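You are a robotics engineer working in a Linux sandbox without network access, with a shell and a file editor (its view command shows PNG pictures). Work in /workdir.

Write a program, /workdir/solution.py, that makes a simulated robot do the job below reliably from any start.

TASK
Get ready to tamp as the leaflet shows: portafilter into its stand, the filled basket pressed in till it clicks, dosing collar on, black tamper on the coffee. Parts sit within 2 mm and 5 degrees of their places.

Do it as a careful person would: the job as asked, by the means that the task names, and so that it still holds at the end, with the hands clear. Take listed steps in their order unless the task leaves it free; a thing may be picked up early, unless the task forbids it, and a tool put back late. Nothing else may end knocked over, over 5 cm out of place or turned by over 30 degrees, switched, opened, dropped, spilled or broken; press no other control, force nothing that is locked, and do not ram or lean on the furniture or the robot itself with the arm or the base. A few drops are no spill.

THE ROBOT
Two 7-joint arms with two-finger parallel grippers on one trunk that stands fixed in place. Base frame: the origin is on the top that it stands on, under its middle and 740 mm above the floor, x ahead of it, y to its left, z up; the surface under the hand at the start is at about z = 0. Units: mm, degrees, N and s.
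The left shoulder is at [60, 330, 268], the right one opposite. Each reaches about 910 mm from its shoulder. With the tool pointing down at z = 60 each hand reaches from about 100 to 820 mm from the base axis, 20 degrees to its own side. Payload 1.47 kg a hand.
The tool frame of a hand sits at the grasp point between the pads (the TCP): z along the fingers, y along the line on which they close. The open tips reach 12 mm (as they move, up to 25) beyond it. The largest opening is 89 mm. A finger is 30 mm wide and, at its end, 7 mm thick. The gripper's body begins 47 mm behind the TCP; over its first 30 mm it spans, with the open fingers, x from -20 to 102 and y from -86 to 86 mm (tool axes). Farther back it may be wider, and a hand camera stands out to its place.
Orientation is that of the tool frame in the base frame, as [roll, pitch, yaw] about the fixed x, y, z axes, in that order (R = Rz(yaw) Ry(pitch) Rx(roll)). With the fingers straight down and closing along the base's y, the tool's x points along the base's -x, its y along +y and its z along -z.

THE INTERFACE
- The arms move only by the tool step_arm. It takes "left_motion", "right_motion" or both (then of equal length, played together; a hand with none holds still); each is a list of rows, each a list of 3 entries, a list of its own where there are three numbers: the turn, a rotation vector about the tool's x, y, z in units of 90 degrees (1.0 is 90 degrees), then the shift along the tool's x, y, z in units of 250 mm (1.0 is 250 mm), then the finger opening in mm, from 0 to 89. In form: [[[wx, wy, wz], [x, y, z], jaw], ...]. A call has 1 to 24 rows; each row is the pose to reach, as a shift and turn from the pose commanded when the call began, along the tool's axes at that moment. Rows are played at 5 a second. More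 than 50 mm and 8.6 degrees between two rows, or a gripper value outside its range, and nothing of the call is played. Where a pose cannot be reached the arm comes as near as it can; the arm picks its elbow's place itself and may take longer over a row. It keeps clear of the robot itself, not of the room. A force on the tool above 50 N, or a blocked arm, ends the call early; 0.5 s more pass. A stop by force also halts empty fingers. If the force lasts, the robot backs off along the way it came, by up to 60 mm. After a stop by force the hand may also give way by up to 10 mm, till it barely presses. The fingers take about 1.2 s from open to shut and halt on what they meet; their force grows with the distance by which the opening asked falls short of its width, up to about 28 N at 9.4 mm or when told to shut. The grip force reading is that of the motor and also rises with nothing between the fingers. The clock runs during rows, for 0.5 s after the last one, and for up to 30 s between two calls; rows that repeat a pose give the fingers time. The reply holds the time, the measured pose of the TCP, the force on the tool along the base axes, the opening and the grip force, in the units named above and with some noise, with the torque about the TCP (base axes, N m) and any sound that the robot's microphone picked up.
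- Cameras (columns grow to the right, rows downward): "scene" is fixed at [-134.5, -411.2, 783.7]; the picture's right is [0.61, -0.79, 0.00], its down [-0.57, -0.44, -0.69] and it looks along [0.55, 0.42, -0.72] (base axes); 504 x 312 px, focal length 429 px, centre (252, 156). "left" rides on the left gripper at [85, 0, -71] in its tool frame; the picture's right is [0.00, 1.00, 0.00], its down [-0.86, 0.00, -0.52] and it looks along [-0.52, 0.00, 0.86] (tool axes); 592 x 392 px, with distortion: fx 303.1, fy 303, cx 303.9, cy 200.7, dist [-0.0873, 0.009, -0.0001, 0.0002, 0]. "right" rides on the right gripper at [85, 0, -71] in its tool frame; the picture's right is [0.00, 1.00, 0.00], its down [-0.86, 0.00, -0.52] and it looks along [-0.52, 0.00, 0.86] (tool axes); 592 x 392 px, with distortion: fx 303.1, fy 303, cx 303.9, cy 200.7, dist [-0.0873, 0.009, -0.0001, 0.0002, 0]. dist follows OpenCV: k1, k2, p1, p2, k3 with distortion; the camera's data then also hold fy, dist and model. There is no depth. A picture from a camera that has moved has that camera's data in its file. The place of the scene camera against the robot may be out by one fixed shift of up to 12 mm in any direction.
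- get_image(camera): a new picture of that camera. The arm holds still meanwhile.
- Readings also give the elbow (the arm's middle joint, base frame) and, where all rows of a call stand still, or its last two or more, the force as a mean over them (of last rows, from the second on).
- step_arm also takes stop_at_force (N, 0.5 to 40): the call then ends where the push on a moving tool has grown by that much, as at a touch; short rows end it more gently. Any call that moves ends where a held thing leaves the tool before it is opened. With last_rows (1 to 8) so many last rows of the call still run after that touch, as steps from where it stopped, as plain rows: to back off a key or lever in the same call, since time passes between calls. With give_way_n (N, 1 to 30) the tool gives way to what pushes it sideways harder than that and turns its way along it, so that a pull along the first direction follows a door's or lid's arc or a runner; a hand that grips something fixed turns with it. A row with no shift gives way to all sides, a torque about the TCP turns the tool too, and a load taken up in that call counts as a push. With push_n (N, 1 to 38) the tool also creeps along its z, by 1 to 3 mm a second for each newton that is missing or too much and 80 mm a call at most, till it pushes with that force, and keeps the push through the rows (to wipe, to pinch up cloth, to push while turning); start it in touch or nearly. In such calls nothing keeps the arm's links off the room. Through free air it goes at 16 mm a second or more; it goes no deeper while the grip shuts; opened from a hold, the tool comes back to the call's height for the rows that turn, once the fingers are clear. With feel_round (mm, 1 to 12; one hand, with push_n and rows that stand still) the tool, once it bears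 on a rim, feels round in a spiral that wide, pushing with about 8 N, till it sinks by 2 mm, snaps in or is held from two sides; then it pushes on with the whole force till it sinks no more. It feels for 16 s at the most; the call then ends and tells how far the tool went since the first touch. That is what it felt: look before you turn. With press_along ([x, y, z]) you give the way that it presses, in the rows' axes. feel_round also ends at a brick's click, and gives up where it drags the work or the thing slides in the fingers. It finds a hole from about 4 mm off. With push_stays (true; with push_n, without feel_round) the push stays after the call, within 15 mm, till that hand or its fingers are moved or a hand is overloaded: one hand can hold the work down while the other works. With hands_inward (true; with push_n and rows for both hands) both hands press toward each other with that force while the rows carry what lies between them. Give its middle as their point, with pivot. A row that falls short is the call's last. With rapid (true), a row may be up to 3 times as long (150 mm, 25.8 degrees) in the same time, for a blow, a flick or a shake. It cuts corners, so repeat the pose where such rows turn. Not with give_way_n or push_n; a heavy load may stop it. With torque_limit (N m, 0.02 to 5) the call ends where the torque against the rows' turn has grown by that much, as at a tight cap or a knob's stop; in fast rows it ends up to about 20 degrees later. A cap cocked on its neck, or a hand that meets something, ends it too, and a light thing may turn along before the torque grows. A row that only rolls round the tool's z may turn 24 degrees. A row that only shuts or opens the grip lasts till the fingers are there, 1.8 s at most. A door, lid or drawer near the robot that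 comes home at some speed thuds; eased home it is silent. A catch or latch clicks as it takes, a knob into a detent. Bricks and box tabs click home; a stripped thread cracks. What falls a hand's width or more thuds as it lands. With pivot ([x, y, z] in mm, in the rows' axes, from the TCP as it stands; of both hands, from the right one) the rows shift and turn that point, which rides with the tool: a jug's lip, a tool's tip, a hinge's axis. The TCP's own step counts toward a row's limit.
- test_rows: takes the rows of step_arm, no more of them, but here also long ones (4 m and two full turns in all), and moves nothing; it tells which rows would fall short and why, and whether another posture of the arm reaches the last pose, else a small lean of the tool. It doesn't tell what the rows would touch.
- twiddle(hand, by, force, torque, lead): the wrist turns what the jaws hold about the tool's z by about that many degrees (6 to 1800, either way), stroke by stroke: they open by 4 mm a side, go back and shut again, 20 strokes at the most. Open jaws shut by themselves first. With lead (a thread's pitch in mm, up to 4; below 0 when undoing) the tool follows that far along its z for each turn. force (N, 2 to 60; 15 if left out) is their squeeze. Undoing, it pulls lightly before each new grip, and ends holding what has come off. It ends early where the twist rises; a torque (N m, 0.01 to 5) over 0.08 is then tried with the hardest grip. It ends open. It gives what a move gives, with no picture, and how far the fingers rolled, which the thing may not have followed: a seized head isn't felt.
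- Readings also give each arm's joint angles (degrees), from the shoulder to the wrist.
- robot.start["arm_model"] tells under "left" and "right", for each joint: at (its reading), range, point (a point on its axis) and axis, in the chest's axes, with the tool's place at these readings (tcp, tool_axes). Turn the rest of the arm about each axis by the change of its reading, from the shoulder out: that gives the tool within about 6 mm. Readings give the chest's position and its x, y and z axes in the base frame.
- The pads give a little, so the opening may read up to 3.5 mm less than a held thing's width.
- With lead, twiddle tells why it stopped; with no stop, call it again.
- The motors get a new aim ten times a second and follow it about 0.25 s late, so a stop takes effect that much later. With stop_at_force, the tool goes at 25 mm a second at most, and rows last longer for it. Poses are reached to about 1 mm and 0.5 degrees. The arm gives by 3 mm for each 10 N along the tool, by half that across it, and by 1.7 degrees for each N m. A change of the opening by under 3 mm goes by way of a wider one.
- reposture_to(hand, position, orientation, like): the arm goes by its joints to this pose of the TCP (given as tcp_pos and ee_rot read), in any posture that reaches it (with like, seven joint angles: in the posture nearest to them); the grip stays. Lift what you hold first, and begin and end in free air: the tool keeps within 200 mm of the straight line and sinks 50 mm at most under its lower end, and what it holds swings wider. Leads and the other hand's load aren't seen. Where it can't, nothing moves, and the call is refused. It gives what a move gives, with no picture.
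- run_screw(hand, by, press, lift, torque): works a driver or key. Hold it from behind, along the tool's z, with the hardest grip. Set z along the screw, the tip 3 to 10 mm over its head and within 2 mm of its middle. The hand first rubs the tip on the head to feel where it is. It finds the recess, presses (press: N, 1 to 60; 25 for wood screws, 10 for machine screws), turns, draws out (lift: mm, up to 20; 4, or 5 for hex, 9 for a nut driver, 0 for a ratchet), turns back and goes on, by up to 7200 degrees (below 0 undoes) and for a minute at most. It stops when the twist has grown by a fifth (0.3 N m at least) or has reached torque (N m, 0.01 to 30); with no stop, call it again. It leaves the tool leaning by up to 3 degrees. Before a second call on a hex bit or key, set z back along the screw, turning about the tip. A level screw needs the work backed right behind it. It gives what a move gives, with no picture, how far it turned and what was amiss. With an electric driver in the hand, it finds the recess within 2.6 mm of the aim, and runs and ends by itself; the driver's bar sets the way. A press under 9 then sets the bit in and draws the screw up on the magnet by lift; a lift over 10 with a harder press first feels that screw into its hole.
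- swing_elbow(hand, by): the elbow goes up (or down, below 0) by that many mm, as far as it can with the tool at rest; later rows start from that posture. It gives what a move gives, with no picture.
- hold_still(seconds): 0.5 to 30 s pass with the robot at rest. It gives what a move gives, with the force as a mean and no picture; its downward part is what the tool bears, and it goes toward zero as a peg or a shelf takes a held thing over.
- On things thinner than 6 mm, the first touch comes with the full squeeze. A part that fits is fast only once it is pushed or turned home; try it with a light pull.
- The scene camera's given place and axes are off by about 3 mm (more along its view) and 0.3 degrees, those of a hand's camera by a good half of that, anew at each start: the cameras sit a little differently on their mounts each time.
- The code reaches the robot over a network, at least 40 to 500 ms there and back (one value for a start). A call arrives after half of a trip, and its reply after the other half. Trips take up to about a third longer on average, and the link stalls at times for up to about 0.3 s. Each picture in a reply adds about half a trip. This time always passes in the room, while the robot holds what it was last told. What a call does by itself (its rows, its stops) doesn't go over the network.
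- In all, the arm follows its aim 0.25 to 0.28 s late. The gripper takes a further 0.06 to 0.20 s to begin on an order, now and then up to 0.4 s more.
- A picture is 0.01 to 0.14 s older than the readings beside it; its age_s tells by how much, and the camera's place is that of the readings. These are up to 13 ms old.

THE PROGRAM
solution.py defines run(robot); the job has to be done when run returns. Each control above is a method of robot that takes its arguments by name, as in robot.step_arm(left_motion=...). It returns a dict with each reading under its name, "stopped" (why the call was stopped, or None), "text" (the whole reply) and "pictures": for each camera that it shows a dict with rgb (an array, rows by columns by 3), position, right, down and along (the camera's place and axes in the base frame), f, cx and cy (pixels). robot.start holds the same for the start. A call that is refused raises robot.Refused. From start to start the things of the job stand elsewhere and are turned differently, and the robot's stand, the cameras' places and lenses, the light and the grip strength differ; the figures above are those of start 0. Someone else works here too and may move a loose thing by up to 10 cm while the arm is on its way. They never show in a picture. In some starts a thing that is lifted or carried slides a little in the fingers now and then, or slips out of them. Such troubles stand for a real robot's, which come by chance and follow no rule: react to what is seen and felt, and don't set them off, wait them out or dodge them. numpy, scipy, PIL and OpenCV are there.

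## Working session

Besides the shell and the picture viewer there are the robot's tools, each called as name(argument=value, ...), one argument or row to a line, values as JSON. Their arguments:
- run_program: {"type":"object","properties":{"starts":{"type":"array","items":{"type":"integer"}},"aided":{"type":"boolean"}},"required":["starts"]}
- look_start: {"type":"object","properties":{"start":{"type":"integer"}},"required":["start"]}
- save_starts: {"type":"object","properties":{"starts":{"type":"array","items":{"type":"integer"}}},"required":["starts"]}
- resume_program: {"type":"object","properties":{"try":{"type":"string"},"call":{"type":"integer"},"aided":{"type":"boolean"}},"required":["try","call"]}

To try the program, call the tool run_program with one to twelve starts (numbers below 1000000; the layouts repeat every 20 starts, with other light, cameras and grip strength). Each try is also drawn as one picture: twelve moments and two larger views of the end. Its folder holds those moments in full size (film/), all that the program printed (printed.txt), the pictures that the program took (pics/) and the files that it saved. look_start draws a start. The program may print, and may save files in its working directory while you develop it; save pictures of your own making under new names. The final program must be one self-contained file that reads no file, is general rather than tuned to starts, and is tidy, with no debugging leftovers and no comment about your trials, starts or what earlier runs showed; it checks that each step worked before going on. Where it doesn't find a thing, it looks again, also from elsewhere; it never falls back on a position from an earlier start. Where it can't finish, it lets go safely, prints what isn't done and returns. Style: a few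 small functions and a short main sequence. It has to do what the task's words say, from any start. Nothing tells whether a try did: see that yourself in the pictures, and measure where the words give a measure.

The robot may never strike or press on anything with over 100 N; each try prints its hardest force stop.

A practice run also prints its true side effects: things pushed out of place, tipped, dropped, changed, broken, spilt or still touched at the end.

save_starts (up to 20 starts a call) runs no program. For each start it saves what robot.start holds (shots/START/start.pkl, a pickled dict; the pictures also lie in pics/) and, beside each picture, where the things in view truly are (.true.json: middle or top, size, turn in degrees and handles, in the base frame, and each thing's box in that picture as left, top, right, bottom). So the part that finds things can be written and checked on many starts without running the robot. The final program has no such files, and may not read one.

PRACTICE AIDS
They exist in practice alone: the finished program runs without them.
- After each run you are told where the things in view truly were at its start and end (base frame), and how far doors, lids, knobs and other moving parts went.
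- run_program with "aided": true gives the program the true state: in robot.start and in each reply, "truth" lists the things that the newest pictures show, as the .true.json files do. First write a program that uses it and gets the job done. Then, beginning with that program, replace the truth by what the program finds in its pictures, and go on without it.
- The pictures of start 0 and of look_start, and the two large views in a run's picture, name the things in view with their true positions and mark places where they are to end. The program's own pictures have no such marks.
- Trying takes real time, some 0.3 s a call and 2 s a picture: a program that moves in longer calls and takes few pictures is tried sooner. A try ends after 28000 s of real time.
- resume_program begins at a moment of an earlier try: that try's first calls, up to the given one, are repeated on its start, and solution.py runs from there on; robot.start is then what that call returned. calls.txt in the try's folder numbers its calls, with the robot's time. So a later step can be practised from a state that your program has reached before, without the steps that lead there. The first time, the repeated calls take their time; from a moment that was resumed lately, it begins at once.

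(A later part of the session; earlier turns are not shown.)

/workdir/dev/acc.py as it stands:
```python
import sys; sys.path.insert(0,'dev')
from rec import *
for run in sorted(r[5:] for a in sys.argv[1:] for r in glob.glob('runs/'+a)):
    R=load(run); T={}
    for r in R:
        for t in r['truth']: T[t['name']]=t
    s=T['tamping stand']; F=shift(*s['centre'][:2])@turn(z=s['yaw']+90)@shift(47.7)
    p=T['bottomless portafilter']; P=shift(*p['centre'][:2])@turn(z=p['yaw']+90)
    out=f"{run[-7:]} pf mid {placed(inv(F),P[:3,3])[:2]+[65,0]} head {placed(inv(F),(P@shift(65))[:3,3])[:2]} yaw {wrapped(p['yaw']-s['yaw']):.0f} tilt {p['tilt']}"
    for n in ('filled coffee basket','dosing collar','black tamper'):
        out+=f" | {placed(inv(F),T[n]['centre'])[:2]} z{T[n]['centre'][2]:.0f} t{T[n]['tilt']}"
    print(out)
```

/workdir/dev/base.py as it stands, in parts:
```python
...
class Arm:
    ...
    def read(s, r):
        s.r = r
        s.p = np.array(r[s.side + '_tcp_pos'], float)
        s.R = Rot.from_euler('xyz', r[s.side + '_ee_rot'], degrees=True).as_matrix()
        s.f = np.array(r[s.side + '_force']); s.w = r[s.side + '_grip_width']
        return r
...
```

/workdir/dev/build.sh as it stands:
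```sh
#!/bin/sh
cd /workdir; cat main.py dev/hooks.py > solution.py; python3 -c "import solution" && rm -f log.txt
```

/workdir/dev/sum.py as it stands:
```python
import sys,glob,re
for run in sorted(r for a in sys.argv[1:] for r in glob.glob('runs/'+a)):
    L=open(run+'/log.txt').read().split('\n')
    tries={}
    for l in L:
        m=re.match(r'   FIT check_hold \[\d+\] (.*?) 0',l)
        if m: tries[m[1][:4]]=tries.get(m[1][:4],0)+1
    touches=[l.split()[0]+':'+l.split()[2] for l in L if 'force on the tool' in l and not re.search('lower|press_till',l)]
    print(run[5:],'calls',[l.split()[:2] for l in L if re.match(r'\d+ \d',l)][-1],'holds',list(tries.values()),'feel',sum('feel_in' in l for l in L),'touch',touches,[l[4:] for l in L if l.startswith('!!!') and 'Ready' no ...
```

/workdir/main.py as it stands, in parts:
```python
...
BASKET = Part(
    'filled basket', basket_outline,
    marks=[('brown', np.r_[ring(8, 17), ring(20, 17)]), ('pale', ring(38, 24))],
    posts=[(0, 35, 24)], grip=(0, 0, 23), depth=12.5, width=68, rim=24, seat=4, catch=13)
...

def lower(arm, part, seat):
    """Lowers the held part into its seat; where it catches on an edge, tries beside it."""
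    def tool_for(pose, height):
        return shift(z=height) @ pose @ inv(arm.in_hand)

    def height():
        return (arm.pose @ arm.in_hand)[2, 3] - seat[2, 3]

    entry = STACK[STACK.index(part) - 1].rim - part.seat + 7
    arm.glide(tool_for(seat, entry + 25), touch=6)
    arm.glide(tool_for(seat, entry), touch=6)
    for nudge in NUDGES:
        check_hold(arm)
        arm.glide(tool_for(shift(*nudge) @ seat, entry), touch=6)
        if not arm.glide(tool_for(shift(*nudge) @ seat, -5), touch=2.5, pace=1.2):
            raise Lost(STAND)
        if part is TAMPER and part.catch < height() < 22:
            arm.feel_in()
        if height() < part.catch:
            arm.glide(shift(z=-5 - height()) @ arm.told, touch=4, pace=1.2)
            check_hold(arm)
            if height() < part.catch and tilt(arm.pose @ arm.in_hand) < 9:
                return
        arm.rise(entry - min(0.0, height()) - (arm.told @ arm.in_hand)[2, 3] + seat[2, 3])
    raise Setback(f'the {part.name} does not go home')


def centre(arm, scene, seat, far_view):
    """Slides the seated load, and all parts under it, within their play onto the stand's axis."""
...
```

```bash
cd /workdir && python3 - <<'EOF'
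s=open('main.py').read()
def rep(a,b):
    global s
    assert s.count(a)==1,(a,s.count(a))
    s=s.replace(a,b)
rep('''        lower(arm, part, seat)
        if part is not BASKET:    # it rests high till it is pressed
            centre(arm, scene, seat, view)
    except Lost:
        if arm.load:    # else it has slipped, and may have dropped into its seat
            raise
''','''        lower(arm, part, seat)
    except Lost:
        if arm.load:    # else it has slipped, and may have dropped into its seat
            raise
    if arm.load and part is not BASKET:    # the basket rests high till it is pressed
        with suppress(Setback):
            centre(arm, scene, seat, view)
''')
open('main.py','w').write(s)
EOF
sh dev/build.sh
```

```text
(no output)
```

run_program(
  starts=[88,89,90,91,92,93,94,95,96,97,98,99],
  aided=true,
)

```text
start 88: the program ran to its end; ended at 428 s after 270 calls; force stops 0; side effects: none; picture: runs/031_start88/film.png
truly, at the start (base frame, mm): tamping stand middle [275.0, 36.0, 28.0], turned 89.0 degrees; bottomless portafilter middle [374.0, 231.0, 21.0], turned 159.0 degrees; dosing collar middle [341.0, -105.0, 22.0], turned -92.0 degrees; black tamper middle [404.0, -238.0, 52.0], turned 147.0 degrees; filled coffee basket middle [166.0, -199.0, 20.0], turned 159.0 degrees; tamping leaflet middle [565.0, 100.0, 133.0], turned -90.0 degrees; tamping parts board middle [291.0, 275.0, 4.0], turned -96.0 degrees; tamping fittings board middle [284.0, -152.0, 4.0], turned -92.0 degrees; empty filter basket middle [226.0, -98.0, 20.0], turned -92.0 degrees
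truly, at the end (base frame, mm): tamping stand middle [275.0, 36.0, 28.0], turned 89.0 degrees; bottomless portafilter middle [293.0, 35.0, 53.0], turned 88.0 degrees; dosing collar middle [227.0, 37.0, 75.0], turned -62.0 degrees; black tamper middle [228.0, 37.0, 100.0], turned 176.0 degrees; filled coffee basket middle [228.0, 37.0, 56.0], turned 161.0 degrees; green t-shirt middle [202.0, 683.0, 44.0], its own corners (two of the hem, then the upper outer ends) [[194.0, 777.0, 4.0], [221.0, 673.0, 2.0], [73.0, 764.0, 12.0], [262.0, 752.0, 1.0]], the middle of its top edge [170.0, 573.0, 4.0], 12% lying open; tamping parts board middle [291.0, 275.0, 4.0], turned -96.0 degrees
portafilter: the portafilter is not in the hand
filled basket: the filled basket is not in the hand
dosing collar: the dosing collar is not where it was expected
Ready to tamp.

start 89: the program ran to its end; ended at 392 s after 234 calls; force stops 0; side effects: none; picture: runs/031_start89/film.png
truly, at the start (base frame, mm): tamping stand middle [273.0, 19.0, 28.0], turned -83.0 degrees; bottomless portafilter middle [345.0, 151.0, 21.0], turned -85.0 degrees; dosing collar middle [366.0, -132.0, 22.0], turned 12.0 degrees; black tamper middle [409.0, -275.0, 52.0], turned -48.0 degrees; filled coffee basket middle [192.0, -291.0, 20.0], turned 170.0 degrees; tamping leaflet middle [570.0, 65.0, 133.0], turned -90.0 degrees; tamping fittings board middle [289.0, -193.0, 4.0], turned -91.0 degrees; empty filter basket middle [230.0, -139.0, 20.0], turned -91.0 degrees; tamping parts board middle [290.0, 210.0, 4.0], turned -90.0 degrees
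truly, at the end (base frame, mm): tamping stand middle [273.0, 19.0, 28.0], turned -83.0 degrees; bottomless portafilter middle [256.0, 15.0, 53.0], turned -82.0 degrees; dosing collar middle [320.0, 24.0, 75.0], turned 34.0 degrees; filled coffee basket middle [321.0, 24.0, 56.0], turned 174.0 degrees; green t-shirt middle [202.0, 633.0, 44.0], its own corners (two of the hem, then the upper outer ends) [[194.0, 727.0, 4.0], [221.0, 623.0, 2.0], [73.0, 714.0, 12.0], [262.0, 702.0, 1.0]], the middle of its top edge [170.0, 523.0, 4.0], 12% lying open; tamping parts board middle [290.0, 210.0, 4.0], turned -90.0 degrees; tamping fittings board middle [289.0, -193.0, 4.0], turned -91.0 degrees
Ready to tamp.

start 90: the program ran to its end; ended at 410 s after 228 calls; force stops 0; side effects: none; picture: runs/031_start90/film.png
truly, at the start (base frame, mm): tamping stand middle [343.0, -83.0, 28.0], turned -95.0 degrees; bottomless portafilter middle [382.0, 136.0, 21.0], turned 131.0 degrees; dosing collar middle [422.0, -209.0, 22.0], turned -77.0 degrees; black tamper middle [396.0, -448.0, 44.0], turned 102.0 degrees; filled coffee basket middle [236.0, -406.0, 19.0], turned -117.0 degrees; tamping leaflet middle [607.0, -50.0, 133.0], turned -90.0 degrees; tamping fittings board middle [341.0, -293.0, 4.0], turned -88.0 degrees; tamping parts board middle [331.0, 121.0, 4.0], turned -97.0 degrees; empty filter basket middle [279.0, -243.0, 20.0], turned -88.0 degrees
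truly, at the end (base frame, mm): tamping stand middle [343.0, -83.0, 28.0], turned -95.0 degrees; bottomless portafilter middle [326.0, -82.0, 53.0], turned -95.0 degrees; dosing collar middle [391.0, -88.0, 75.0], turned -23.0 degrees; black tamper middle [391.0, -87.0, 100.0], turned 110.0 degrees; filled coffee basket middle [391.0, -88.0, 56.0], turned -77.0 degrees; green t-shirt middle [253.0, 533.0, 44.0], its own corners (two of the hem, then the upper outer ends) [[244.0, 627.0, 4.0], [272.0, 523.0, 2.0], [124.0, 614.0, 12.0], [312.0, 602.0, 1.0]], the middle of its top edge [220.0, 423.0, 4.0], 12% lying open; tamping fittings board middle [341.0, -293.0, 4.0], turned -88.0 degrees; empty filter basket middle [279.0, -243.0, 20.0], turned -88.0 degrees
dosing collar: the dosing collar is not in the hand
Ready to tamp.

start 91: the program ran to its end; ended at 409 s after 275 calls; force stops 0; side effects: none; picture: runs/031_start91/film.png
truly, at the start (base frame, mm): tamping stand middle [329.0, 10.0, 28.0], turned -90.0 degrees; bottomless portafilter middle [257.0, 191.0, 21.0], turned -146.0 degrees; dosing collar middle [226.0, -242.0, 22.0], turned 163.0 degrees; black tamper middle [465.0, -316.0, 48.0], turned -171.0 degrees; filled coffee basket middle [372.0, -352.0, 12.0], turned 19.0 degrees; tamping leaflet middle [611.0, 24.0, 133.0], turned -92.0 degrees; tamping fittings board middle [340.0, -190.0, 4.0], turned -90.0 degrees; tamping parts board middle [331.0, 201.0, 4.0], turned -90.0 degrees; empty filter basket middle [280.0, -138.0, 20.0], turned -90.0 degrees
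truly, at the end (base frame, mm): tamping stand middle [329.0, 10.0, 28.0], turned -90.0 degrees; bottomless portafilter middle [311.0, 9.0, 53.0], turned -89.0 degrees; dosing collar middle [376.0, 10.0, 75.0], turned 148.0 degrees; black tamper middle [377.0, 10.0, 100.0], turned -155.0 degrees; filled coffee basket middle [377.0, 10.0, 56.0], turned -59.0 degrees; green t-shirt middle [252.0, 633.0, 44.0], its own corners (two of the hem, then the upper outer ends) [[244.0, 727.0, 4.0], [271.0, 623.0, 2.0], [123.0, 714.0, 12.0], [312.0, 702.0, 1.0]], the middle of its top edge [220.0, 523.0, 4.0], 12% lying open; tamping parts board middle [331.0, 201.0, 4.0], turned -90.0 degrees; tamping fittings board middle [340.0, -190.0, 4.0], turned -90.0 degrees
filled basket: the filled basket is not where it was expected
filled basket: the filled basket is not in the hand
dosing collar: the upturned collar is not where it was expected
Ready to tamp.

start 92: the program ran to its end; ended at 388 s after 247 calls; force stops 0; side effects: none; picture: runs/031_start92/film.png
truly, at the start (base frame, mm): tamping stand middle [371.0, 2.0, 28.0], turned 82.0 degrees; bottomless portafilter middle [303.0, 297.0, 21.0], turned -149.0 degrees; dosing collar middle [132.0, -172.0, 14.0], turned -87.0 degrees; black tamper middle [347.0, -320.0, 49.0], turned -115.0 degrees; filled coffee basket middle [234.0, -280.0, 20.0], turned -146.0 degrees; tamping leaflet middle [610.0, 64.0, 133.0], turned -90.0 degrees; tamping fittings board middle [348.0, -195.0, 4.0], turned -91.0 degrees; empty filter basket middle [289.0, -142.0, 20.0], turned -91.0 degrees; tamping parts board middle [350.0, 226.0, 4.0], turned -79.0 degrees
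truly, at the end (base frame, mm): tamping stand middle [371.0, 2.0, 28.0], turned 82.0 degrees; bottomless portafilter middle [388.0, -2.0, 53.0], turned 81.0 degrees; dosing collar middle [323.0, 8.0, 75.0], turned -89.0 degrees; black tamper middle [324.0, 8.0, 100.0], turned -93.0 degrees; filled coffee basket middle [323.0, 8.0, 56.0], turned -124.0 degrees; green t-shirt middle [252.0, 633.0, 44.0], its own corners (two of the hem, then the upper outer ends) [[244.0, 727.0, 4.0], [271.0, 623.0, 2.0], [123.0, 714.0, 12.0], [312.0, 702.0, 1.0]], the middle of its top edge [220.0, 523.0, 4.0], 12% lying open; tamping parts board middle [350.0, 226.0, 4.0], turned -79.0 degrees; tamping fittings board middle [348.0, -195.0, 4.0], turned -91.0 degrees
dosing collar: the dosing collar is not where it was expected
dosing collar: the dosing collar is not in the hand
Ready to tamp.

start 93: the program ran to its end; ended at 358 s after 237 calls; force stops 0; side effects: none; picture: runs/031_start93/film.png
truly, at the start (base frame, mm): tamping stand middle [313.0, 13.0, 28.0], turned -100.0 degrees; bottomless portafilter middle [237.0, 202.0, 19.0], turned 87.0 degrees; dosing collar middle [406.0, -165.0, 22.0], turned -99.0 degrees; black tamper middle [366.0, -288.0, 52.0], turned -57.0 degrees; filled coffee basket middle [225.0, -306.0, 17.0], turned -176.0 degrees; tamping leaflet middle [603.0, 26.0, 133.0], turned -90.0 degrees; tamping fittings board middle [344.0, -206.0, 4.0], turned -99.0 degrees; empty filter basket middle [292.0, -146.0, 20.0], turned -99.0 degrees; tamping parts board middle [363.0, 212.0, 4.0], turned -89.0 degrees
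truly, at the end (base frame, mm): tamping stand middle [313.0, 13.0, 28.0], turned -100.0 degrees; bottomless portafilter middle [295.0, 16.0, 53.0], turned -100.0 degrees; dosing collar middle [359.0, 5.0, 75.0], turned -93.0 degrees; filled coffee basket middle [359.0, 5.0, 56.0], turned -171.0 degrees; green t-shirt middle [252.0, 633.0, 44.0], its own corners (two of the hem, then the upper outer ends) [[244.0, 727.0, 4.0], [271.0, 623.0, 2.0], [123.0, 714.0, 12.0], [312.0, 702.0, 1.0]], the middle of its top edge [220.0, 523.0, 4.0], 12% lying open; tamping parts board middle [363.0, 212.0, 4.0], turned -89.0 degrees; tamping fittings board middle [344.0, -206.0, 4.0], turned -99.0 degrees
Ready to tamp.

start 94: the program ran to its end; ended at 563 s after 366 calls; force stops 0; side effects: none; picture: runs/031_start94/film.png
truly, at the start (base frame, mm): tamping stand middle [223.0, 0.0, 28.0], turned -82.0 degrees; bottomless portafilter middle [247.0, 216.0, 21.0], turned 39.0 degrees; dosing collar middle [440.0, -142.0, 22.0], turned -132.0 degrees; black tamper middle [386.0, -293.0, 52.0], turned 104.0 degrees; filled coffee basket middle [263.0, -258.0, 20.0], turned -22.0 degrees; tamping leaflet middle [617.0, 18.0, 133.0], turned -89.0 degrees; tamping parts board middle [335.0, 213.0, 4.0], turned -86.0 degrees; empty filter basket middle [280.0, -138.0, 20.0], turned -90.0 degrees; tamping fittings board middle [340.0, -190.0, 4.0], turned -90.0 degrees
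truly, at the end (base frame, mm): tamping stand middle [223.0, 0.0, 28.0], turned -82.0 degrees; bottomless portafilter middle [206.0, -2.0, 53.0], turned -83.0 degrees; dosing collar middle [271.0, 6.0, 75.0], turned -138.0 degrees; black tamper middle [271.0, 7.0, 100.0], turned 127.0 degrees; filled coffee basket middle [271.0, 7.0, 56.0], turned -15.0 degrees; green t-shirt middle [253.0, 633.0, 44.0], its own corners (two of the hem, then the upper outer ends) [[244.0, 727.0, 4.0], [272.0, 623.0, 2.0], [124.0, 714.0, 12.0], [312.0, 702.0, 1.0]], the middle of its top edge [220.0, 523.0, 4.0], 12% lying open; tamping parts board middle [335.0, 213.0, 4.0], turned -86.0 degrees; tamping fittings board middle [340.0, -190.0, 4.0], turned -90.0 degrees
portafilter: the portafilter is not in the hand
portafilter: the portafilter does not sit right
filled basket: the filled basket is not in the hand
filled basket: the filled basket is not in the hand
Ready to tamp.

start 95: the program ran to its end; ended at 372 s after 217 calls; force stops 0; side effects: none; picture: runs/031_start95/film.png
truly, at the start (base frame, mm): tamping stand middle [331.0, 17.0, 28.0], turned -92.0 degrees; bottomless portafilter middle [332.0, 288.0, 21.0], turned -102.0 degrees; dosing collar middle [371.0, -104.0, 22.0], turned 167.0 degrees; black tamper middle [370.0, -202.0, 52.0], turned -46.0 degrees; filled coffee basket middle [240.0, -253.0, 20.0], turned 25.0 degrees; tamping fittings board middle [340.0, -190.0, 4.0], turned -90.0 degrees; empty filter basket middle [280.0, -138.0, 20.0], turned -90.0 degrees; tamping leaflet middle [607.0, -45.0, 133.0], turned -86.0 degrees; tamping parts board middle [340.0, 202.0, 4.0], turned -87.0 degrees
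truly, at the end (base frame, mm): tamping stand middle [331.0, 17.0, 28.0], turned -92.0 degrees; bottomless portafilter middle [313.0, 17.0, 53.0], turned -92.0 degrees; dosing collar middle [378.0, 15.0, 75.0], turned 165.0 degrees; black tamper middle [379.0, 15.0, 100.0], turned -34.0 degrees; filled coffee basket middle [378.0, 15.0, 56.0], turned 73.0 degrees; green t-shirt middle [252.0, 633.0, 44.0], its own corners (two of the hem, then the upper outer ends) [[244.0, 727.0, 4.0], [271.0, 623.0, 2.0], [123.0, 714.0, 12.0], [312.0, 702.0, 1.0]], the middle of its top edge [220.0, 523.0, 4.0], 12% lying open; tamping parts board middle [340.0, 202.0, 4.0], turned -87.0 degrees; tamping fittings board middle [340.0, -190.0, 4.0], turned -90.0 degrees
filled basket: the filled basket is not where it was expected
Ready to tamp.

start 96: the program ran to its end; ended at 341 s after 222 calls; force stops 0; side effects: none; picture: runs/031_start96/film.png
truly, at the start (base frame, mm): tamping stand middle [310.0, -34.0, 28.0], turned -78.0 degrees; bottomless portafilter middle [204.0, 223.0, 21.0], turned 21.0 degrees; dosing collar middle [357.0, -166.0, 22.0], turned -175.0 degrees; black tamper middle [410.0, -272.0, 52.0], turned 161.0 degrees; tamping leaflet middle [560.0, -40.0, 133.0], turned -90.0 degrees; tamping parts board middle [294.0, 176.0, 4.0], turned -93.0 degrees; tamping fittings board middle [290.0, -240.0, 4.0], turned -90.0 degrees; empty filter basket middle [230.0, -188.0, 20.0], turned -90.0 degrees
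truly, at the end (base frame, mm): tamping stand middle [310.0, -34.0, 28.0], turned -78.0 degrees; bottomless portafilter middle [293.0, -38.0, 53.0], turned -77.0 degrees; dosing collar middle [357.0, -25.0, 75.0], turned -178.0 degrees; filled coffee basket middle [357.0, -24.0, 56.0], turned 1.0 degrees; green t-shirt middle [202.0, 583.0, 44.0], its own corners (two of the hem, then the upper outer ends) [[194.0, 677.0, 4.0], [221.0, 573.0, 2.0], [73.0, 664.0, 12.0], [262.0, 652.0, 1.0]], the middle of its top edge [170.0, 473.0, 4.0], 12% lying open; tamping fittings board middle [290.0, -240.0, 4.0], turned -90.0 degrees; empty filter basket middle [230.0, -188.0, 20.0], turned -90.0 degrees
portafilter: the fingers do not get round the portafilter
Ready to tamp.

start 97: the program ran to its end; ended at 321 s after 217 calls; force stops 0; side effects: none; picture: runs/031_start97/film.png
truly, at the start (base frame, mm): tamping stand middle [282.0, 24.0, 28.0], turned -89.0 degrees; bottomless portafilter middle [303.0, 312.0, 21.0], turned 124.0 degrees; dosing collar middle [388.0, -94.0, 20.0], turned -91.0 degrees; black tamper middle [364.0, -202.0, 52.0], turned -157.0 degrees; filled coffee basket middle [195.0, -243.0, 20.0], turned -35.0 degrees; tamping leaflet middle [560.0, 10.0, 133.0], turned -90.0 degrees; tamping parts board middle [311.0, 229.0, 4.0], turned -83.0 degrees; tamping fittings board middle [285.0, -186.0, 4.0], turned -90.0 degrees; empty filter basket middle [225.0, -133.0, 20.0], turned -90.0 degrees
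truly, at the end (base frame, mm): tamping stand middle [282.0, 24.0, 28.0], turned -89.0 degrees; bottomless portafilter middle [265.0, 23.0, 53.0], turned -89.0 degrees; dosing collar middle [330.0, 24.0, 75.0], turned -91.0 degrees; black tamper middle [330.0, 25.0, 100.0], turned -141.0 degrees; filled coffee basket middle [330.0, 25.0, 56.0], turned -36.0 degrees; green t-shirt middle [202.0, 633.0, 44.0], its own corners (two of the hem, then the upper outer ends) [[194.0, 727.0, 4.0], [221.0, 623.0, 2.0], [73.0, 714.0, 12.0], [262.0, 702.0, 1.0]], the middle of its top edge [170.0, 523.0, 4.0], 12% lying open; tamping parts board middle [311.0, 229.0, 4.0], turned -83.0 degrees; tamping fittings board middle [285.0, -186.0, 4.0], turned -90.0 degrees
Ready to tamp.

start 98: the program ran to its end; ended at 454 s after 282 calls; force stops 0; side effects: none; picture: runs/031_start98/film.png
truly, at the start (base frame, mm): tamping stand middle [351.0, 10.0, 28.0], turned -91.0 degrees; bottomless portafilter middle [260.0, 335.0, 19.0], turned -9.0 degrees; dosing collar middle [223.0, -328.0, 18.0], turned -132.0 degrees; black tamper middle [470.0, -276.0, 52.0], turned -44.0 degrees; filled coffee basket middle [172.0, -197.0, 12.0], turned -117.0 degrees; tamping leaflet middle [609.0, 24.0, 133.0], turned -88.0 degrees; tamping fittings board middle [359.0, -193.0, 4.0], turned -89.0 degrees; empty filter basket middle [298.0, -142.0, 20.0], turned -89.0 degrees; tamping parts board middle [347.0, 220.0, 4.0], turned -88.0 degrees
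truly, at the end (base frame, mm): tamping stand middle [351.0, 10.0, 28.0], turned -91.0 degrees; bottomless portafilter middle [333.0, 9.0, 53.0], turned -92.0 degrees; dosing collar middle [398.0, 7.0, 75.0], turned -37.0 degrees; black tamper middle [398.0, 8.0, 100.0], turned -30.0 degrees; filled coffee basket middle [398.0, 7.0, 56.0], turned -60.0 degrees; green t-shirt middle [252.0, 633.0, 44.0], its own corners (two of the hem, then the upper outer ends) [[244.0, 727.0, 4.0], [271.0, 623.0, 2.0], [123.0, 714.0, 12.0], [312.0, 702.0, 1.0]], the middle of its top edge [220.0, 523.0, 4.0], 12% lying open; tamping parts board middle [347.0, 220.0, 4.0], turned -88.0 degrees; tamping fittings board middle [359.0, -193.0, 4.0], turned -89.0 degrees
portafilter: the fingers do not get round the portafilter
dosing collar: the upturned collar is not where it was expected
dosing collar: the dosing collar is not in the hand
dosing collar: the upturned collar is not where it was expected
Ready to tamp.

start 99: the program ran to its end; ended at 341 s after 226 calls; force stops 0; side effects: none; picture: runs/031_start99/film.png
truly, at the start (base frame, mm): tamping stand middle [322.0, 18.0, 28.0], turned -83.0 degrees; bottomless portafilter middle [243.0, 324.0, 19.0], turned -37.0 degrees; dosing collar middle [426.0, -107.0, 22.0], turned -173.0 degrees; black tamper middle [426.0, -235.0, 52.0], turned -136.0 degrees; filled coffee basket middle [247.0, -264.0, 20.0], turned 95.0 degrees; tamping leaflet middle [596.0, 81.0, 133.0], turned -94.0 degrees; tamping fittings board middle [340.0, -190.0, 4.0], turned -90.0 degrees; tamping parts board middle [330.0, 228.0, 4.0], turned -89.0 degrees; empty filter basket middle [280.0, -138.0, 20.0],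 turned -90.0 degrees
truly, at the end (base frame, mm): tamping stand middle [322.0, 18.0, 28.0], turned -83.0 degrees; bottomless portafilter middle [305.0, 15.0, 53.0], turned -82.0 degrees; dosing collar middle [369.0, 24.0, 75.0], turned 179.0 degrees; black tamper middle [370.0, 24.0, 100.0], turned -114.0 degrees; filled coffee basket middle [369.0, 24.0, 56.0], turned 134.0 degrees; green t-shirt middle [252.0, 633.0, 44.0], its own corners (two of the hem, then the upper outer ends) [[244.0, 727.0, 4.0], [271.0, 623.0, 2.0], [123.0, 714.0, 12.0], [312.0, 702.0, 1.0]], the middle of its top edge [220.0, 523.0, 4.0], 12% lying open; tamping parts board middle [330.0, 228.0, 4.0], turned -89.0 degrees; tamping fittings board middle [340.0, -190.0, 4.0], turned -90.0 degrees
Ready to tamp.
```

```bash
cd /workdir && python3 dev/sum.py '031_*'; python3 dev/t_off.py '031_*'; python3 dev/acc.py '031_*'
```

```text
031_start88 calls ['270', '427.9'] holds [7, 6, 7, 6] feel 0 touch [] ['portafilter: the portafilter is not in the hand', 'filled basket: the filled basket is not in the hand', 'dosing collar: the dosing collar is not where it was expected'] OK
031_start89 calls ['234', '391.6'] holds [7, 5, 8, 7] feel 0 touch [] [] OK
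031_start90 calls ['228', '409.4'] holds [6, 5, 8, 6] feel 0 touch [] ['dosing collar: the dosing collar is not in the hand'] OK
031_start91 calls ['275', '408.5'] holds [7, 6, 8, 7] feel 1 touch [] ['filled basket: the filled basket is not where it was expected', 'filled basket: the filled basket is not in the hand', 'dosing collar: the upturned collar is not where it was expected'] OK
031_start92 calls ['247', '388.1'] holds [6, 5, 8, 7] feel 0 touch [] ['dosing collar: the dosing collar is not where it was expected', 'dosing collar: the dosing collar is not in the hand'] OK
031_start93 calls ['237', '357.5'] holds [8, 5, 8, 8] feel 0 touch [] [] OK
031_start94 calls ['366', '563.3'] holds [17, 10, 6, 8] feel 1 touch [] ['portafilter: the portafilter is not in the hand', 'portafilter: the portafilter does not sit right', 'filled basket: the filled basket is not in the hand', 'filled basket: the filled basket is not in the hand'] OK
031_start95 calls ['217', '372.2'] holds [6, 5, 6, 6] feel 1 touch [] ['filled basket: the filled basket is not where it was expected'] OK
031_start96 calls ['222', '340.8'] holds [6, 5, 7, 7] feel 0 touch ['37:pick.reach_round.descend.glide'] ['portafilter: the fingers do not get round the portafilter'] OK
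031_start97 calls ['217', '320.8'] holds [6, 5, 7, 8] feel 0 touch [] [] OK
031_start98 calls ['282', '454.3'] holds [10, 5, 9, 8] feel 0 touch ['37:pick.reach_round.descend.glide'] ['portafilter: the fingers do not get round the portafilter', 'dosing collar: the upturned collar is not where it was expected', 'dosing collar: the dosing collar is not in the hand', 'dosing collar: the upturned collar is not where it was expected'] OK
031_start99 calls ['226', '340.5'] holds [7, 5, 7, 8] feel 0 touch [] [] OK
port 12 truth mean [-0.   0.4] rms [0.66, 0.92] vision mean [0.1 0.3] rms [0.8, 0.6] common [0.66, 0.61] diff sd [0.42, 0.66] stand sup 0.59
fill 12 truth mean [-0.1  0.6] rms [0.87, 0.85] vision mean [-0.1  0.6] rms [0.6, 0.95] common [0.61, 0.79] diff sd [0.61, 0.6] stand sup 0.36
dosi 12 truth mean [-0.1  0.4] rms [0.66, 0.79] vision mean [0.1 0.3] rms [0.54, 0.74] common [0.5, 0.56] diff sd [0.46, 0.71] stand sup 0.37
tamp 12 truth mean [ 0.2 -0.2] rms [0.51, 0.52] vision mean [ 0.1 -0.2] rms [0.46, 0.65] common [0.28, 0.41] diff sd [0.56, 0.6] stand sup 0.31
88 port -0.4 -0.5 / +0.4 +0.9 | fill -0.7 +0.8 / -0.3 +1.2 | dosi +0.3 -0.2 / +0.4 +0.5 | tamp -0.7 -0.2 / +0.5 -1.1
89 port +0.2 -0.8 / +0.0 -0.4 | fill +0.6 -0.9 / +0.4 -0.5 | dosi -0.4 -0.8 / -0.2 -0.4 | tamp +0.6 -0.9 / +0.7 -0.1
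90 port +0.5 +0.5 / +0.3 +1.1 | fill +1.5 +0.3 / +0.9 +0.1 | dosi +0.6 -0.8 / +0.5 -0.2 | tamp +0.5 +0.2 / +0.1 +0.4
91 port +0.6 +0.1 / +0.4 -0.3 | fill +0.3 +0.0 / -0.3 -0.1 | dosi +0.3 +1.0 / -0.3 +0.4 | tamp +0.3 +0.0 / +0.3 -0.5
92 port +0.1 +1.4 / +0.2 +0.8 | fill +0.7 +0.7 / -0.3 +1.9 | dosi -0.3 +0.6 / +0.2 +0.2 | tamp -0.3 +0.6 / -0.6 +0.3
93 port -0.8 +2.0 / -0.2 +0.9 | fill -1.2 +1.1 / -0.3 +1.3 | dosi -1.2 +1.1 / -0.5 +0.8 | tamp +0.1 -0.7 / +0.0 -0.0
94 port -1.6 +0.8 / -1.8 +0.3 | fill -1.2 +0.5 / -1.2 +0.0 | dosi -1.2 +0.5 / -0.6 -0.1 | tamp +0.8 +0.3 / +0.1 +0.4
95 port -0.4 +0.5 / -0.7 +0.1 | fill -0.7 -0.4 / -1.0 -0.4 | dosi +0.3 +0.7 / -0.2 +0.5 | tamp +0.3 -0.3 / -0.2 +0.1
96 port -0.1 -0.2 / -0.4 -0.5 | fill -0.4 +1.2 / +0.4 +0.7 | dosi +0.6 +1.0 / +0.3 +0.3 | tamp +0.4 +0.0 / +0.3 -0.7
97 port +0.6 +1.4 / +1.2 +0.4 | fill +1.3 +1.1 / +0.6 +0.8 | dosi +0.3 +0.2 / +0.1 -0.2 | tamp +0.3 +0.2 / -0.7 +1.1
98 port +0.6 -0.3 / +1.3 -0.2 | fill -0.7 +0.8 / -0.1 +1.5 | dosi -0.7 +0.8 / -0.1 +2.2 | tamp -0.7 -1.2 / -0.1 -1.0
99 port +0.4 +0.2 / +0.7 -0.0 | fill -0.2 +1.2 / +0.2 +0.0 | dosi +0.8 +1.1 / +1.5 -0.2 | tamp +0.7 +0.1 / +0.8 -0.6
start88 pf mid [-0.7  0.7] head [-0.7 -0.4] yaw -1 tilt 0 | [-0.7 -0.2] z56 t0 | [ 0.3 -0.2] z75 t0 | [-0.7 -0.2] z100 t0
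start89 pf mid [-0.1 -1.9] head [-0.1 -0.8] yaw 1 tilt 0 | [ 0.6 -0.9] z56 t0 | [-0.4 -0.8] z75 t0 | [ 0.6 -0.9] z100 t0
start90 pf mid [ 0.3 -0.5] head [ 0.3 -0.5] yaw 0 tilt 0 | [ 0.6 -0.8] z56 t0 | [ 0.6 -0.8] z75 t0 | [0.5 0.2] z100 t0
start91 pf mid [-0.7 -1. ] head [-0.7  0.1] yaw 1 tilt 0 | [0.3 0. ] z56 t0 | [-0.7  0. ] z75 t0 | [0.3 0. ] z100 t0
start92 pf mid [-0.1  1.6] head [-0.1  0.5] yaw -1 tilt 0 | [0.7 0.7] z56 t0 | [0.7 0.7] z75 t0 | [-0.3  0.6] z100 t0
start93 pf mid [-0.9 -0.2] head [-0.9 -0.2] yaw 0 tilt 0 | [-1.   0.1] z56 t0 | [-1.   0.1] z75 t0 | [ 0.1 -0.7] z100 t0
start94 pf mid [0.2 0.4] head [ 0.2 -0.7] yaw -1 tilt 0 | [0.8 0.3] z56 t0 | [ 0.7 -0.7] z75 t0 | [0.8 0.3] z100 t0
start95 pf mid [-0.7 -0.6] head [-0.7 -0.6] yaw 0 tilt 0 | [-0.7 -0.4] z56 t0 | [-0.7 -0.4] z75 t0 | [ 0.3 -0.3] z100 t0
start96 pf mid [-0.2 -0.4] head [-0.2  0.8] yaw 1 tilt 0 | [0.4 0. ] z56 t0 | [ 0.1 -1. ] z75 t0 | [0.4 0. ] z100 t0
start97 pf mid [ 0.3 -0.7] head [ 0.3 -0.7] yaw 0 tilt 0 | [0.3 0.2] z56 t0 | [ 0.3 -0.8] z75 t0 | [0.3 0.2] z100 t0
start98 pf mid [-0.7 -1.3] head [-0.7 -2.4] yaw -1 tilt 0 | [-0.7 -2.2] z56 t0 | [-0.7 -2.2] z75 t0 | [-0.7 -1.2] z100 t0
start99 pf mid [ 0.1 -0.9] head [0.1 0.2] yaw 1 tilt 0 | [-0.3  0.2] z56 t0 | [-0.3  0.2] z75 t0 | [0.7 0.1] z100 t0
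```

```bash
cd /workdir && cat dev/short.sh; grep -n -A3 "centre" runs/031_start92/log.txt | cut -c1-200 | head -70
```

```text
#!/bin/sh
grep -v -E "survey\.|withdraw|CAL|test_rows" runs/$1/log.txt | sed -e 's/ J  */ /; s/stopped in row \([0-9]*\) ([a-z]* hand): the/STOP\1/; s/force on the tool changed.*muc.\? /touch /; s/\.glide//; s/, /,/g; s/pick.reach_round.//'
41:   FIT centre [6, 9] tamping stand 0.36 [322.4   8.1   0.2] tilt 0.0 moved [0.3 0.8] ERR [-1.4 -0.8  0.2 -0.3  0. ]
42-47 80.3 put.let_go.set_jaw.glide l [392.7, -3.8, 67.7] [177.8, 4.0, 171.0] F [0.4, -0.3, 0.3] w 45.9 J   
43-48 81.7 put.let_go.glide l [388.6, -4.3, 112.1] [177.9, 4.0, 171.0] F [0.1, -0.6, -1.0] w 45.9 J   
44-49 83.3 put.let_go.set_jaw.glide l [388.6, -4.4, 112.5] [177.8, 4.0, 171.0] F [-0.4, -0.7, 0.4] w 88.5 J   
--
172:   FIT centre [37, 40] tamping stand 0.55 [323.2   8.8  -0.4] tilt 0.0 moved [0.5 0. ] ERR [-0.7 -0.2 -0.4 -0.4  0. ]
173:185 300.1 put.centre.creep.glide r [323.8, 8.3, 98.7] [-179.9, -0.2, -38.7] F [0.0, 0.0, -1.0] w 72.6 J   
174-   FIT check_hold [41] dosing collar 0.51 [323.    8.8  60.2] tilt 0.3 moved [0.4 0.3] ERR [-0.9  0.8 -0.8  0.   0.3]
175:   FIT centre [37, 41] tamping stand 0.54 [323.1   8.8  -0.4] tilt 0.0 moved [0.6 0. ] ERR [-0.7 -0.3 -0.4 -0.5  0. ]
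176-188 302.6 put.let_go.set_jaw.glide r [323.8, 8.3, 98.7] [-179.9, -0.2, -38.7] F [0.2, -0.2, 1.1] w 88.8 J   
177-189 304.0 put.let_go.glide r [322.9, 8.1, 143.6] [-179.9, -0.2, -38.7] F [0.9, 0.0, -0.2] w 88.8 J   
178-190 304.8 put.let_go.set_jaw.glide r [323.0, 8.1, 143.7] [-179.9, -0.2, -38.7] F [0.1, -0.3, -0.9] w 88.8 J   
--
217:   FIT centre [49, 52] tamping stand 0.67 [323.2   8.9  -0.8] tilt 0.0 moved [0.4 0.1] ERR [-0.7 -0.2 -0.8 -0.6  0. ]
218:236 375.7 put.centre.creep.glide r [321.8, 10.9, 138.7] [-179.1, -16.1, -68.7] F [0.0, 0.9, -2.7] w 40.6 J   
219:237 376.5 put.centre.creep.glide r [322.3, 11.7, 138.8] [-179.2, -16.2, -68.7] F [-0.4, -2.2, -2.8] w 40.6 J   
220:238 377.3 put.centre.creep.glide r [322.2, 11.6, 138.9] [-179.1, -16.2, -68.7] F [-0.3, -0.9, -3.3] w 40.6 J   
221-   FIT check_hold [53] tamper 0.46 [323.5   9.1  56.3] tilt 0.2 moved [0.2 0.2] ERR [-0.6  1.2 -0.7  0.   0.2]
222:   FIT centre [49, 53] tamping stand 0.63 [323.2   8.7  -0.8] tilt 0.0 moved [0.3 0. ] ERR [-0.6 -0.3 -0.8 -0.5  0. ]
223-241 379.8 put.let_go.set_jaw.glide r [322.3, 11.6, 138.9] [-179.1, -16.2, -68.7] F [0.1, 0.3, 0.2] w 62.2 J   
224-242 381.0 put.let_go.glide r [316.3, 22.4, 181.2] [-179.1, -16.2, -68.7] F [-0.8, -0.6, 0.4] w 62.2 J   
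225-243 382.4 put.let_go.set_jaw.glide r [316.5, 22.4, 181.3] [-179.1, -16.1, -68.7] F [0.4, -0.2, 1.1] w 88.6 J   
```

```bash
cd /workdir && sh dev/short.sh 031_start98 | tail -75 | cut -c1-190
```

```text
189 316.7 descend r [196.2,-315.1,35.7] [-179.2,15.8,0.2] F [0.5,0.2,0.8] w 88.9 
190 318.8 pick.grip.set_jaw r [196.2,-316.1,36.1] [-179.2,15.7,0.1] F [-0.5,-0.6,0.5] w 71.8 
   FIT check_hold [40] dosing collar 0.54 [ 192.9 -315.8    0.5] tilt 0.7 moved [0.4 0.1] ERR [-0.1 -0.   0.5  0.   0.7]
193 322.7 pick.lift.rise r [195.0,-315.8,150.9] [-179.2,15.7,0.1] F [0.2,-0.5,-0.2] w 71.8 
   FIT check_hold [41] dosing collar 0.58 [ 191.5 -315.5  114.9] tilt 0.4 moved [0.1 0.3] ERR [-0.4  0.4 -0.1  0.   0.4]
196 325.9 aim.travel.carry r [258.3,-280.0,158.9] [-179.2,15.5,18.9] F [0.0,0.4,-1.0] w 71.8 
197 327.6 aim.travel.carry r [322.9,-216.9,166.4] [-179.2,15.4,37.3] F [-0.3,0.1,-0.7] w 71.8 
198 329.7 aim.travel.carry r [371.6,-126.0,172.9] [-179.5,15.2,55.6] F [0.5,-0.5,-1.3] w 71.8 
199 331.6 aim.travel.carry r [389.8,-14.4,183.0] [-179.5,15.5,74.1] F [0.3,0.1,-1.4] w 71.8 
200 332.9 put.aim.travel r [390.8,-14.2,182.1] [-179.5,15.4,74.0] F [-0.2,-0.1,-0.4] w 71.8 [42,11,6,109,-8,74,-24]  
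   FIT check_hold [42] dosing collar 0.51 [389.9 -17.4 144.2] tilt 0.2 moved [2.1 0.1] ERR [-0.1  0.6  0.2  0.   0.2]
   FIT aim [42] filled basket 0.62 [397.9  10.3  43.7] tilt 0.0 moved [0.3 0. ] ERR [-0.1  0.3 -0.3  0.   0. ]
203 337.5 put.lower r [399.2,13.2,137.4] [-179.5,15.4,74.1] F [-0.2,-0.7,-0.7] w 71.8 
204 339.3 put.lower r [399.0,13.5,112.1] [-179.7,15.8,73.9] F [0.4,0.7,0.1] w 71.8 
   FIT check_hold [43] dosing collar 0.49 [398.   10.4  74.7] tilt 0.1 moved [0.2 0.1] ERR [-0.   0.4 -0.3  0.   0.1]
207 341.9 put.lower r [399.0,13.6,112.4] [-179.8,15.8,74.0] F [0.1,0.1,0.5] w 71.8 
208 345.6 put.lower r [399.4,13.3,99.1] [-179.7,15.8,73.9] F [0.4,1.1,-0.2] w 71.8 STOP15 force on the tool changed by as mu 
209 347.0 put.lower r [399.4,13.4,99.0] [-179.7,15.8,74.0] F [-1.0,0.6,0.8] w 71.8 STOP3 touch 
   FIT check_hold [44] dosing collar 0.57 [398.4  10.1  61.4] tilt 0.1 moved [0.2 0.1] ERR [0.4 0.1 0.4 0.  0.1]
   FIT check_hold [45] dosing collar 0.53 [398.4   9.7  61. ] tilt 0.2 moved [0.6 0.2] ERR [ 0.4 -0.3  0.   0.   0.2]
   FIT centre [42,45] tamping stand 0.47 [397.6   9.2  -0.1] tilt 0.0 moved [0.4 0.1] ERR [-1.1 -0.1 -0.1  0.1  0. ]
214 351.3 put.centre.creep r [398.9,13.0,98.7] [-179.8,15.8,74.0] F [0.7,0.2,-0.9] w 71.8 
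   FIT check_hold [46] dosing collar 0.53 [397.9   9.2  60.7] tilt 0.1 moved [0.1 0.1] ERR [-0.1  0.2 -0.3  0.   0.1]
   FIT centre [42,46] tamping stand 0.50 [397.9   9.3   0.1] tilt 0.0 moved [0.4 0. ] ERR [-0.8  0.   0.1  0.1  0. ]
217 354.5 put.let_go.set_jaw r [398.8,13.0,98.6] [-179.8,15.8,74.0] F [-0.2,-0.6,0.3] w 88.5 
218 355.8 put.let_go r [401.9,25.6,140.8] [-179.8,15.8,74.0] F [-0.3,-0.4,0.0] w 88.5 
219 356.8 put.let_go.set_jaw r [402.1,25.3,140.7] [-179.8,15.8,74.0] F [0.1,0.0,-0.1] w 88.5 
   FIT inspect [47] dosing collar 0.63 [397.8   9.8  61.1] tilt 0.1 moved [0.6 0.1] ERR [-0.2 -0.2  0.1  0.   0.1]
   SEARCH [48,49] tamping stand [398.7  11.4   0.4] ERR [0.  1.6 0.4 0.9 0. ]
   SEARCH [48,49] empty basket [ 300.8 -140.9    7.3] ERR [ 2.1  0.6 -0.8  0.   4.3]
   SEARCH [48,49] tamper [ 473.2 -275.7    3.4] ERR [ 3.3  1.  -4.6  0.   0.9]
   SEARCH [48,49] toppled tamper None
232 384.8 hover_over.travel r [473.7,-273.3,212.5] [179.7,-1.2,-90.0] F [0.4,-0.6,0.0] w 88.5 [7,-8,1,129,-1,60,99]  
   FIT hover_over [50] tamper 1.55 [ 470.3 -274.7    3.9] tilt 0.4 moved [3.1 0.5] ERR [ 0.2  1.6 -4.1  0.   0.4]
236 391.0 descend r [470.3,-274.7,125.6] [-179.9,-0.5,-90.2] F [0.0,0.3,0.7] w 65.6 
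   FIT reach_round [51] tamper 0.60 [ 470.5 -275.1    7.1] tilt 0.2 moved [3.2 0.4] ERR [ 0.3  0.9 -0.9  0.   0.2]
   FIT reach_round [50,51] tamper 0.63 [ 470.7 -275.2    7.3] tilt 0.4 moved [3.4 0.6] ERR [ 0.4  0.8 -0.7  0.   0.4]
239 395.0 descend r [470.1,-275.5,90.8] [-179.7,0.1,-90.2] F [0.5,0.8,0.0] w 65.6 
240 396.6 pick.grip.set_jaw r [470.5,-275.4,91.0] [-179.7,0.1,-90.2] F [-0.2,0.2,0.0] w 40.3 
   FIT check_hold [52] tamper 0.64 [ 470.7 -275.6    8.7] tilt 1.3 moved [1.6 1.3] ERR [-0.4 -0.6  0.7  0.   1.3]
243 400.7 pick.lift.rise r [468.9,-275.7,196.4] [-179.7,0.1,-90.2] F [0.2,0.0,-3.4] w 40.3 
   FIT check_hold [53] tamper 0.63 [ 469.1 -275.9  114. ] tilt 1.3 moved [0.2 0.2] ERR [-0.1 -0.8  1.   0.   1.3]
246 404.1 aim.travel.carry r [475.1,-190.8,206.7] [-179.9,0.0,-86.6] F [0.2,0.4,-2.7] w 40.3 
247 405.8 aim.travel.carry r [464.4,-104.3,216.8] [-179.9,-0.3,-83.2] F [-0.4,1.4,-2.9] w 40.3 
248 407.6 aim.travel.carry r [435.1,-16.9,226.4] [180.0,-0.7,-79.5] F [-0.8,-0.5,-2.6] w 40.3 
249 409.3 aim.travel.carry r [383.7,66.7,238.9] [180.0,-1.0,-76.0] F [-0.6,0.2,-2.8] w 40.3 
250 410.7 put.aim.travel r [383.7,66.1,237.6] [180.0,-1.0,-76.0] F [0.4,-0.8,-2.7] w 40.3 [50,8,1,106,-1,67,128]  
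   FIT check_hold [54] tamper 0.67 [384.2  64.3 155.6] tilt 0.2 moved [0.3 0. ] ERR [ 0.3 -0.8  1.6  0.  -0.8]
   FIT aim [54] dosing collar 0.69 [398.1   9.6  60.7] tilt 0.0 moved [0.4 0. ] ERR [ 0.1 -0.4 -0.3  0.   0. ]
253 415.9 put.lower r [397.4,11.2,202.3] [180.0,-1.0,-76.0] F [0.5,0.4,-2.5] w 40.3 
254 417.6 put.lower r [397.8,11.8,177.5] [180.0,-1.0,-76.0] F [-0.5,-0.5,-2.3] w 40.3 
   FIT check_hold [55] tamper 0.65 [398.   10.1  95.6] tilt 0.2 moved [0.3 0.2] ERR [-0.  -1.   0.6  0.  -0.8]
257 420.1 put.lower r [397.7,11.8,177.7] [180.0,-1.0,-76.0] F [-0.4,-0.1,-2.6] w 40.3 
258 425.7 put.lower r [398.1,11.8,149.0] [180.0,-1.0,-76.0] F [-0.3,0.6,-2.8] w 40.3 
259 428.4 put.lower r [398.2,11.8,139.9] [180.0,-1.0,-76.0] F [0.4,0.3,-3.0] w 40.3 STOP9 touch 
260 429.9 put.lower r [398.2,11.7,139.9] [180.0,-1.0,-76.0] F [0.5,-0.8,-2.2] w 40.3 STOP4 touch 
   FIT check_hold [56] tamper 0.45 [398.6  10.5  57.1] tilt 0.4 moved [0.9 0.6] ERR [ 0.5 -0.2  0.1  0.  -0.6]
   FIT check_hold [57] tamper 0.42 [398.9  10.8  56.9] tilt 0.4 moved [0.4 0.4] ERR [ 0.7 -0.  -0.1  0.  -0.6]
   FIT centre [54,57] tamping stand 0.56 [398.3   9.   -0.4] tilt 0.0 moved [0.6 0.2] ERR [-0.4 -0.1 -0.4 -0.1  0. ]
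265 434.3 put.centre.creep r [397.6,10.5,140.2] [-179.9,-0.9,-76.0] F [0.5,0.3,-2.6] w 40.3 
266 435.2 put.centre.creep r [397.6,10.6,140.1] [-179.9,-0.9,-76.0] F [0.1,1.8,-3.1] w 40.3 
267 436.1 put.centre.creep r [397.6,10.6,140.1] [-179.9,-0.9,-76.0] F [0.2,0.9,-2.1] w 40.3 
268 437.1 put.centre.creep r [397.9,9.2,140.3] [-179.9,-1.2,-76.0] F [-1.2,1.5,-2.7] w 40.3 
269 438.1 put.centre.creep r [397.5,10.0,140.0] [-179.9,-1.4,-76.0] F [0.3,0.2,-4.0] w 40.3 
   FIT check_hold [58] tamper 0.43 [397.9   8.6  56.9] tilt 0.5 moved [0.5 0.5] ERR [-0.1 -0.  -0.1  0.  -0.5]
   FIT centre [54,58] tamping stand 0.56 [398.7   8.9  -0.2] tilt 0.0 moved [0.9 0.4] ERR [-0.  -0.  -0.2 -0.3  0. ]
272 440.9 put.centre.creep r [398.6,9.6,140.3] [180.0,-1.3,-76.0] F [-0.1,0.5,-2.2] w 40.3 
273 441.9 put.centre.creep r [398.2,10.4,140.5] [-179.9,-1.4,-76.0] F [0.3,-0.3,-3.3] w 40.3 
   FIT check_hold [59] tamper 0.43 [398.2   9.1  56.9] tilt 0.7 moved [0.4 0.7] ERR [ 0.2  0.6 -0.1  0.  -0.3]
   FIT centre [54,59] tamping stand 0.55 [398.5   9.1  -0. ] tilt 0.0 moved [0.8 0.3] ERR [-0.2  0.1 -0.  -0.2  0. ]
276 445.2 put.let_go.set_jaw r [398.2,10.5,140.5] [-179.9,-1.4,-76.0] F [-0.6,-0.2,0.7] w 62.6 
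277 446.5 put.let_go r [397.4,11.3,184.1] [-179.9,-1.4,-76.0] F [1.7,0.5,-1.3] w 62.6 
278 448.0 put.let_go.set_jaw r [397.4,11.4,184.4] [180.0,-1.4,-76.0] F [0.3,0.5,-1.0] w 88.3 
   FIT inspect [60] tamper 0.47 [399.1   8.6  56.3] tilt 0.5 moved [1.5 0.5] ERR [0.7 0.5 0.3 0.  0.5]
!!! Ready to tamp.
```

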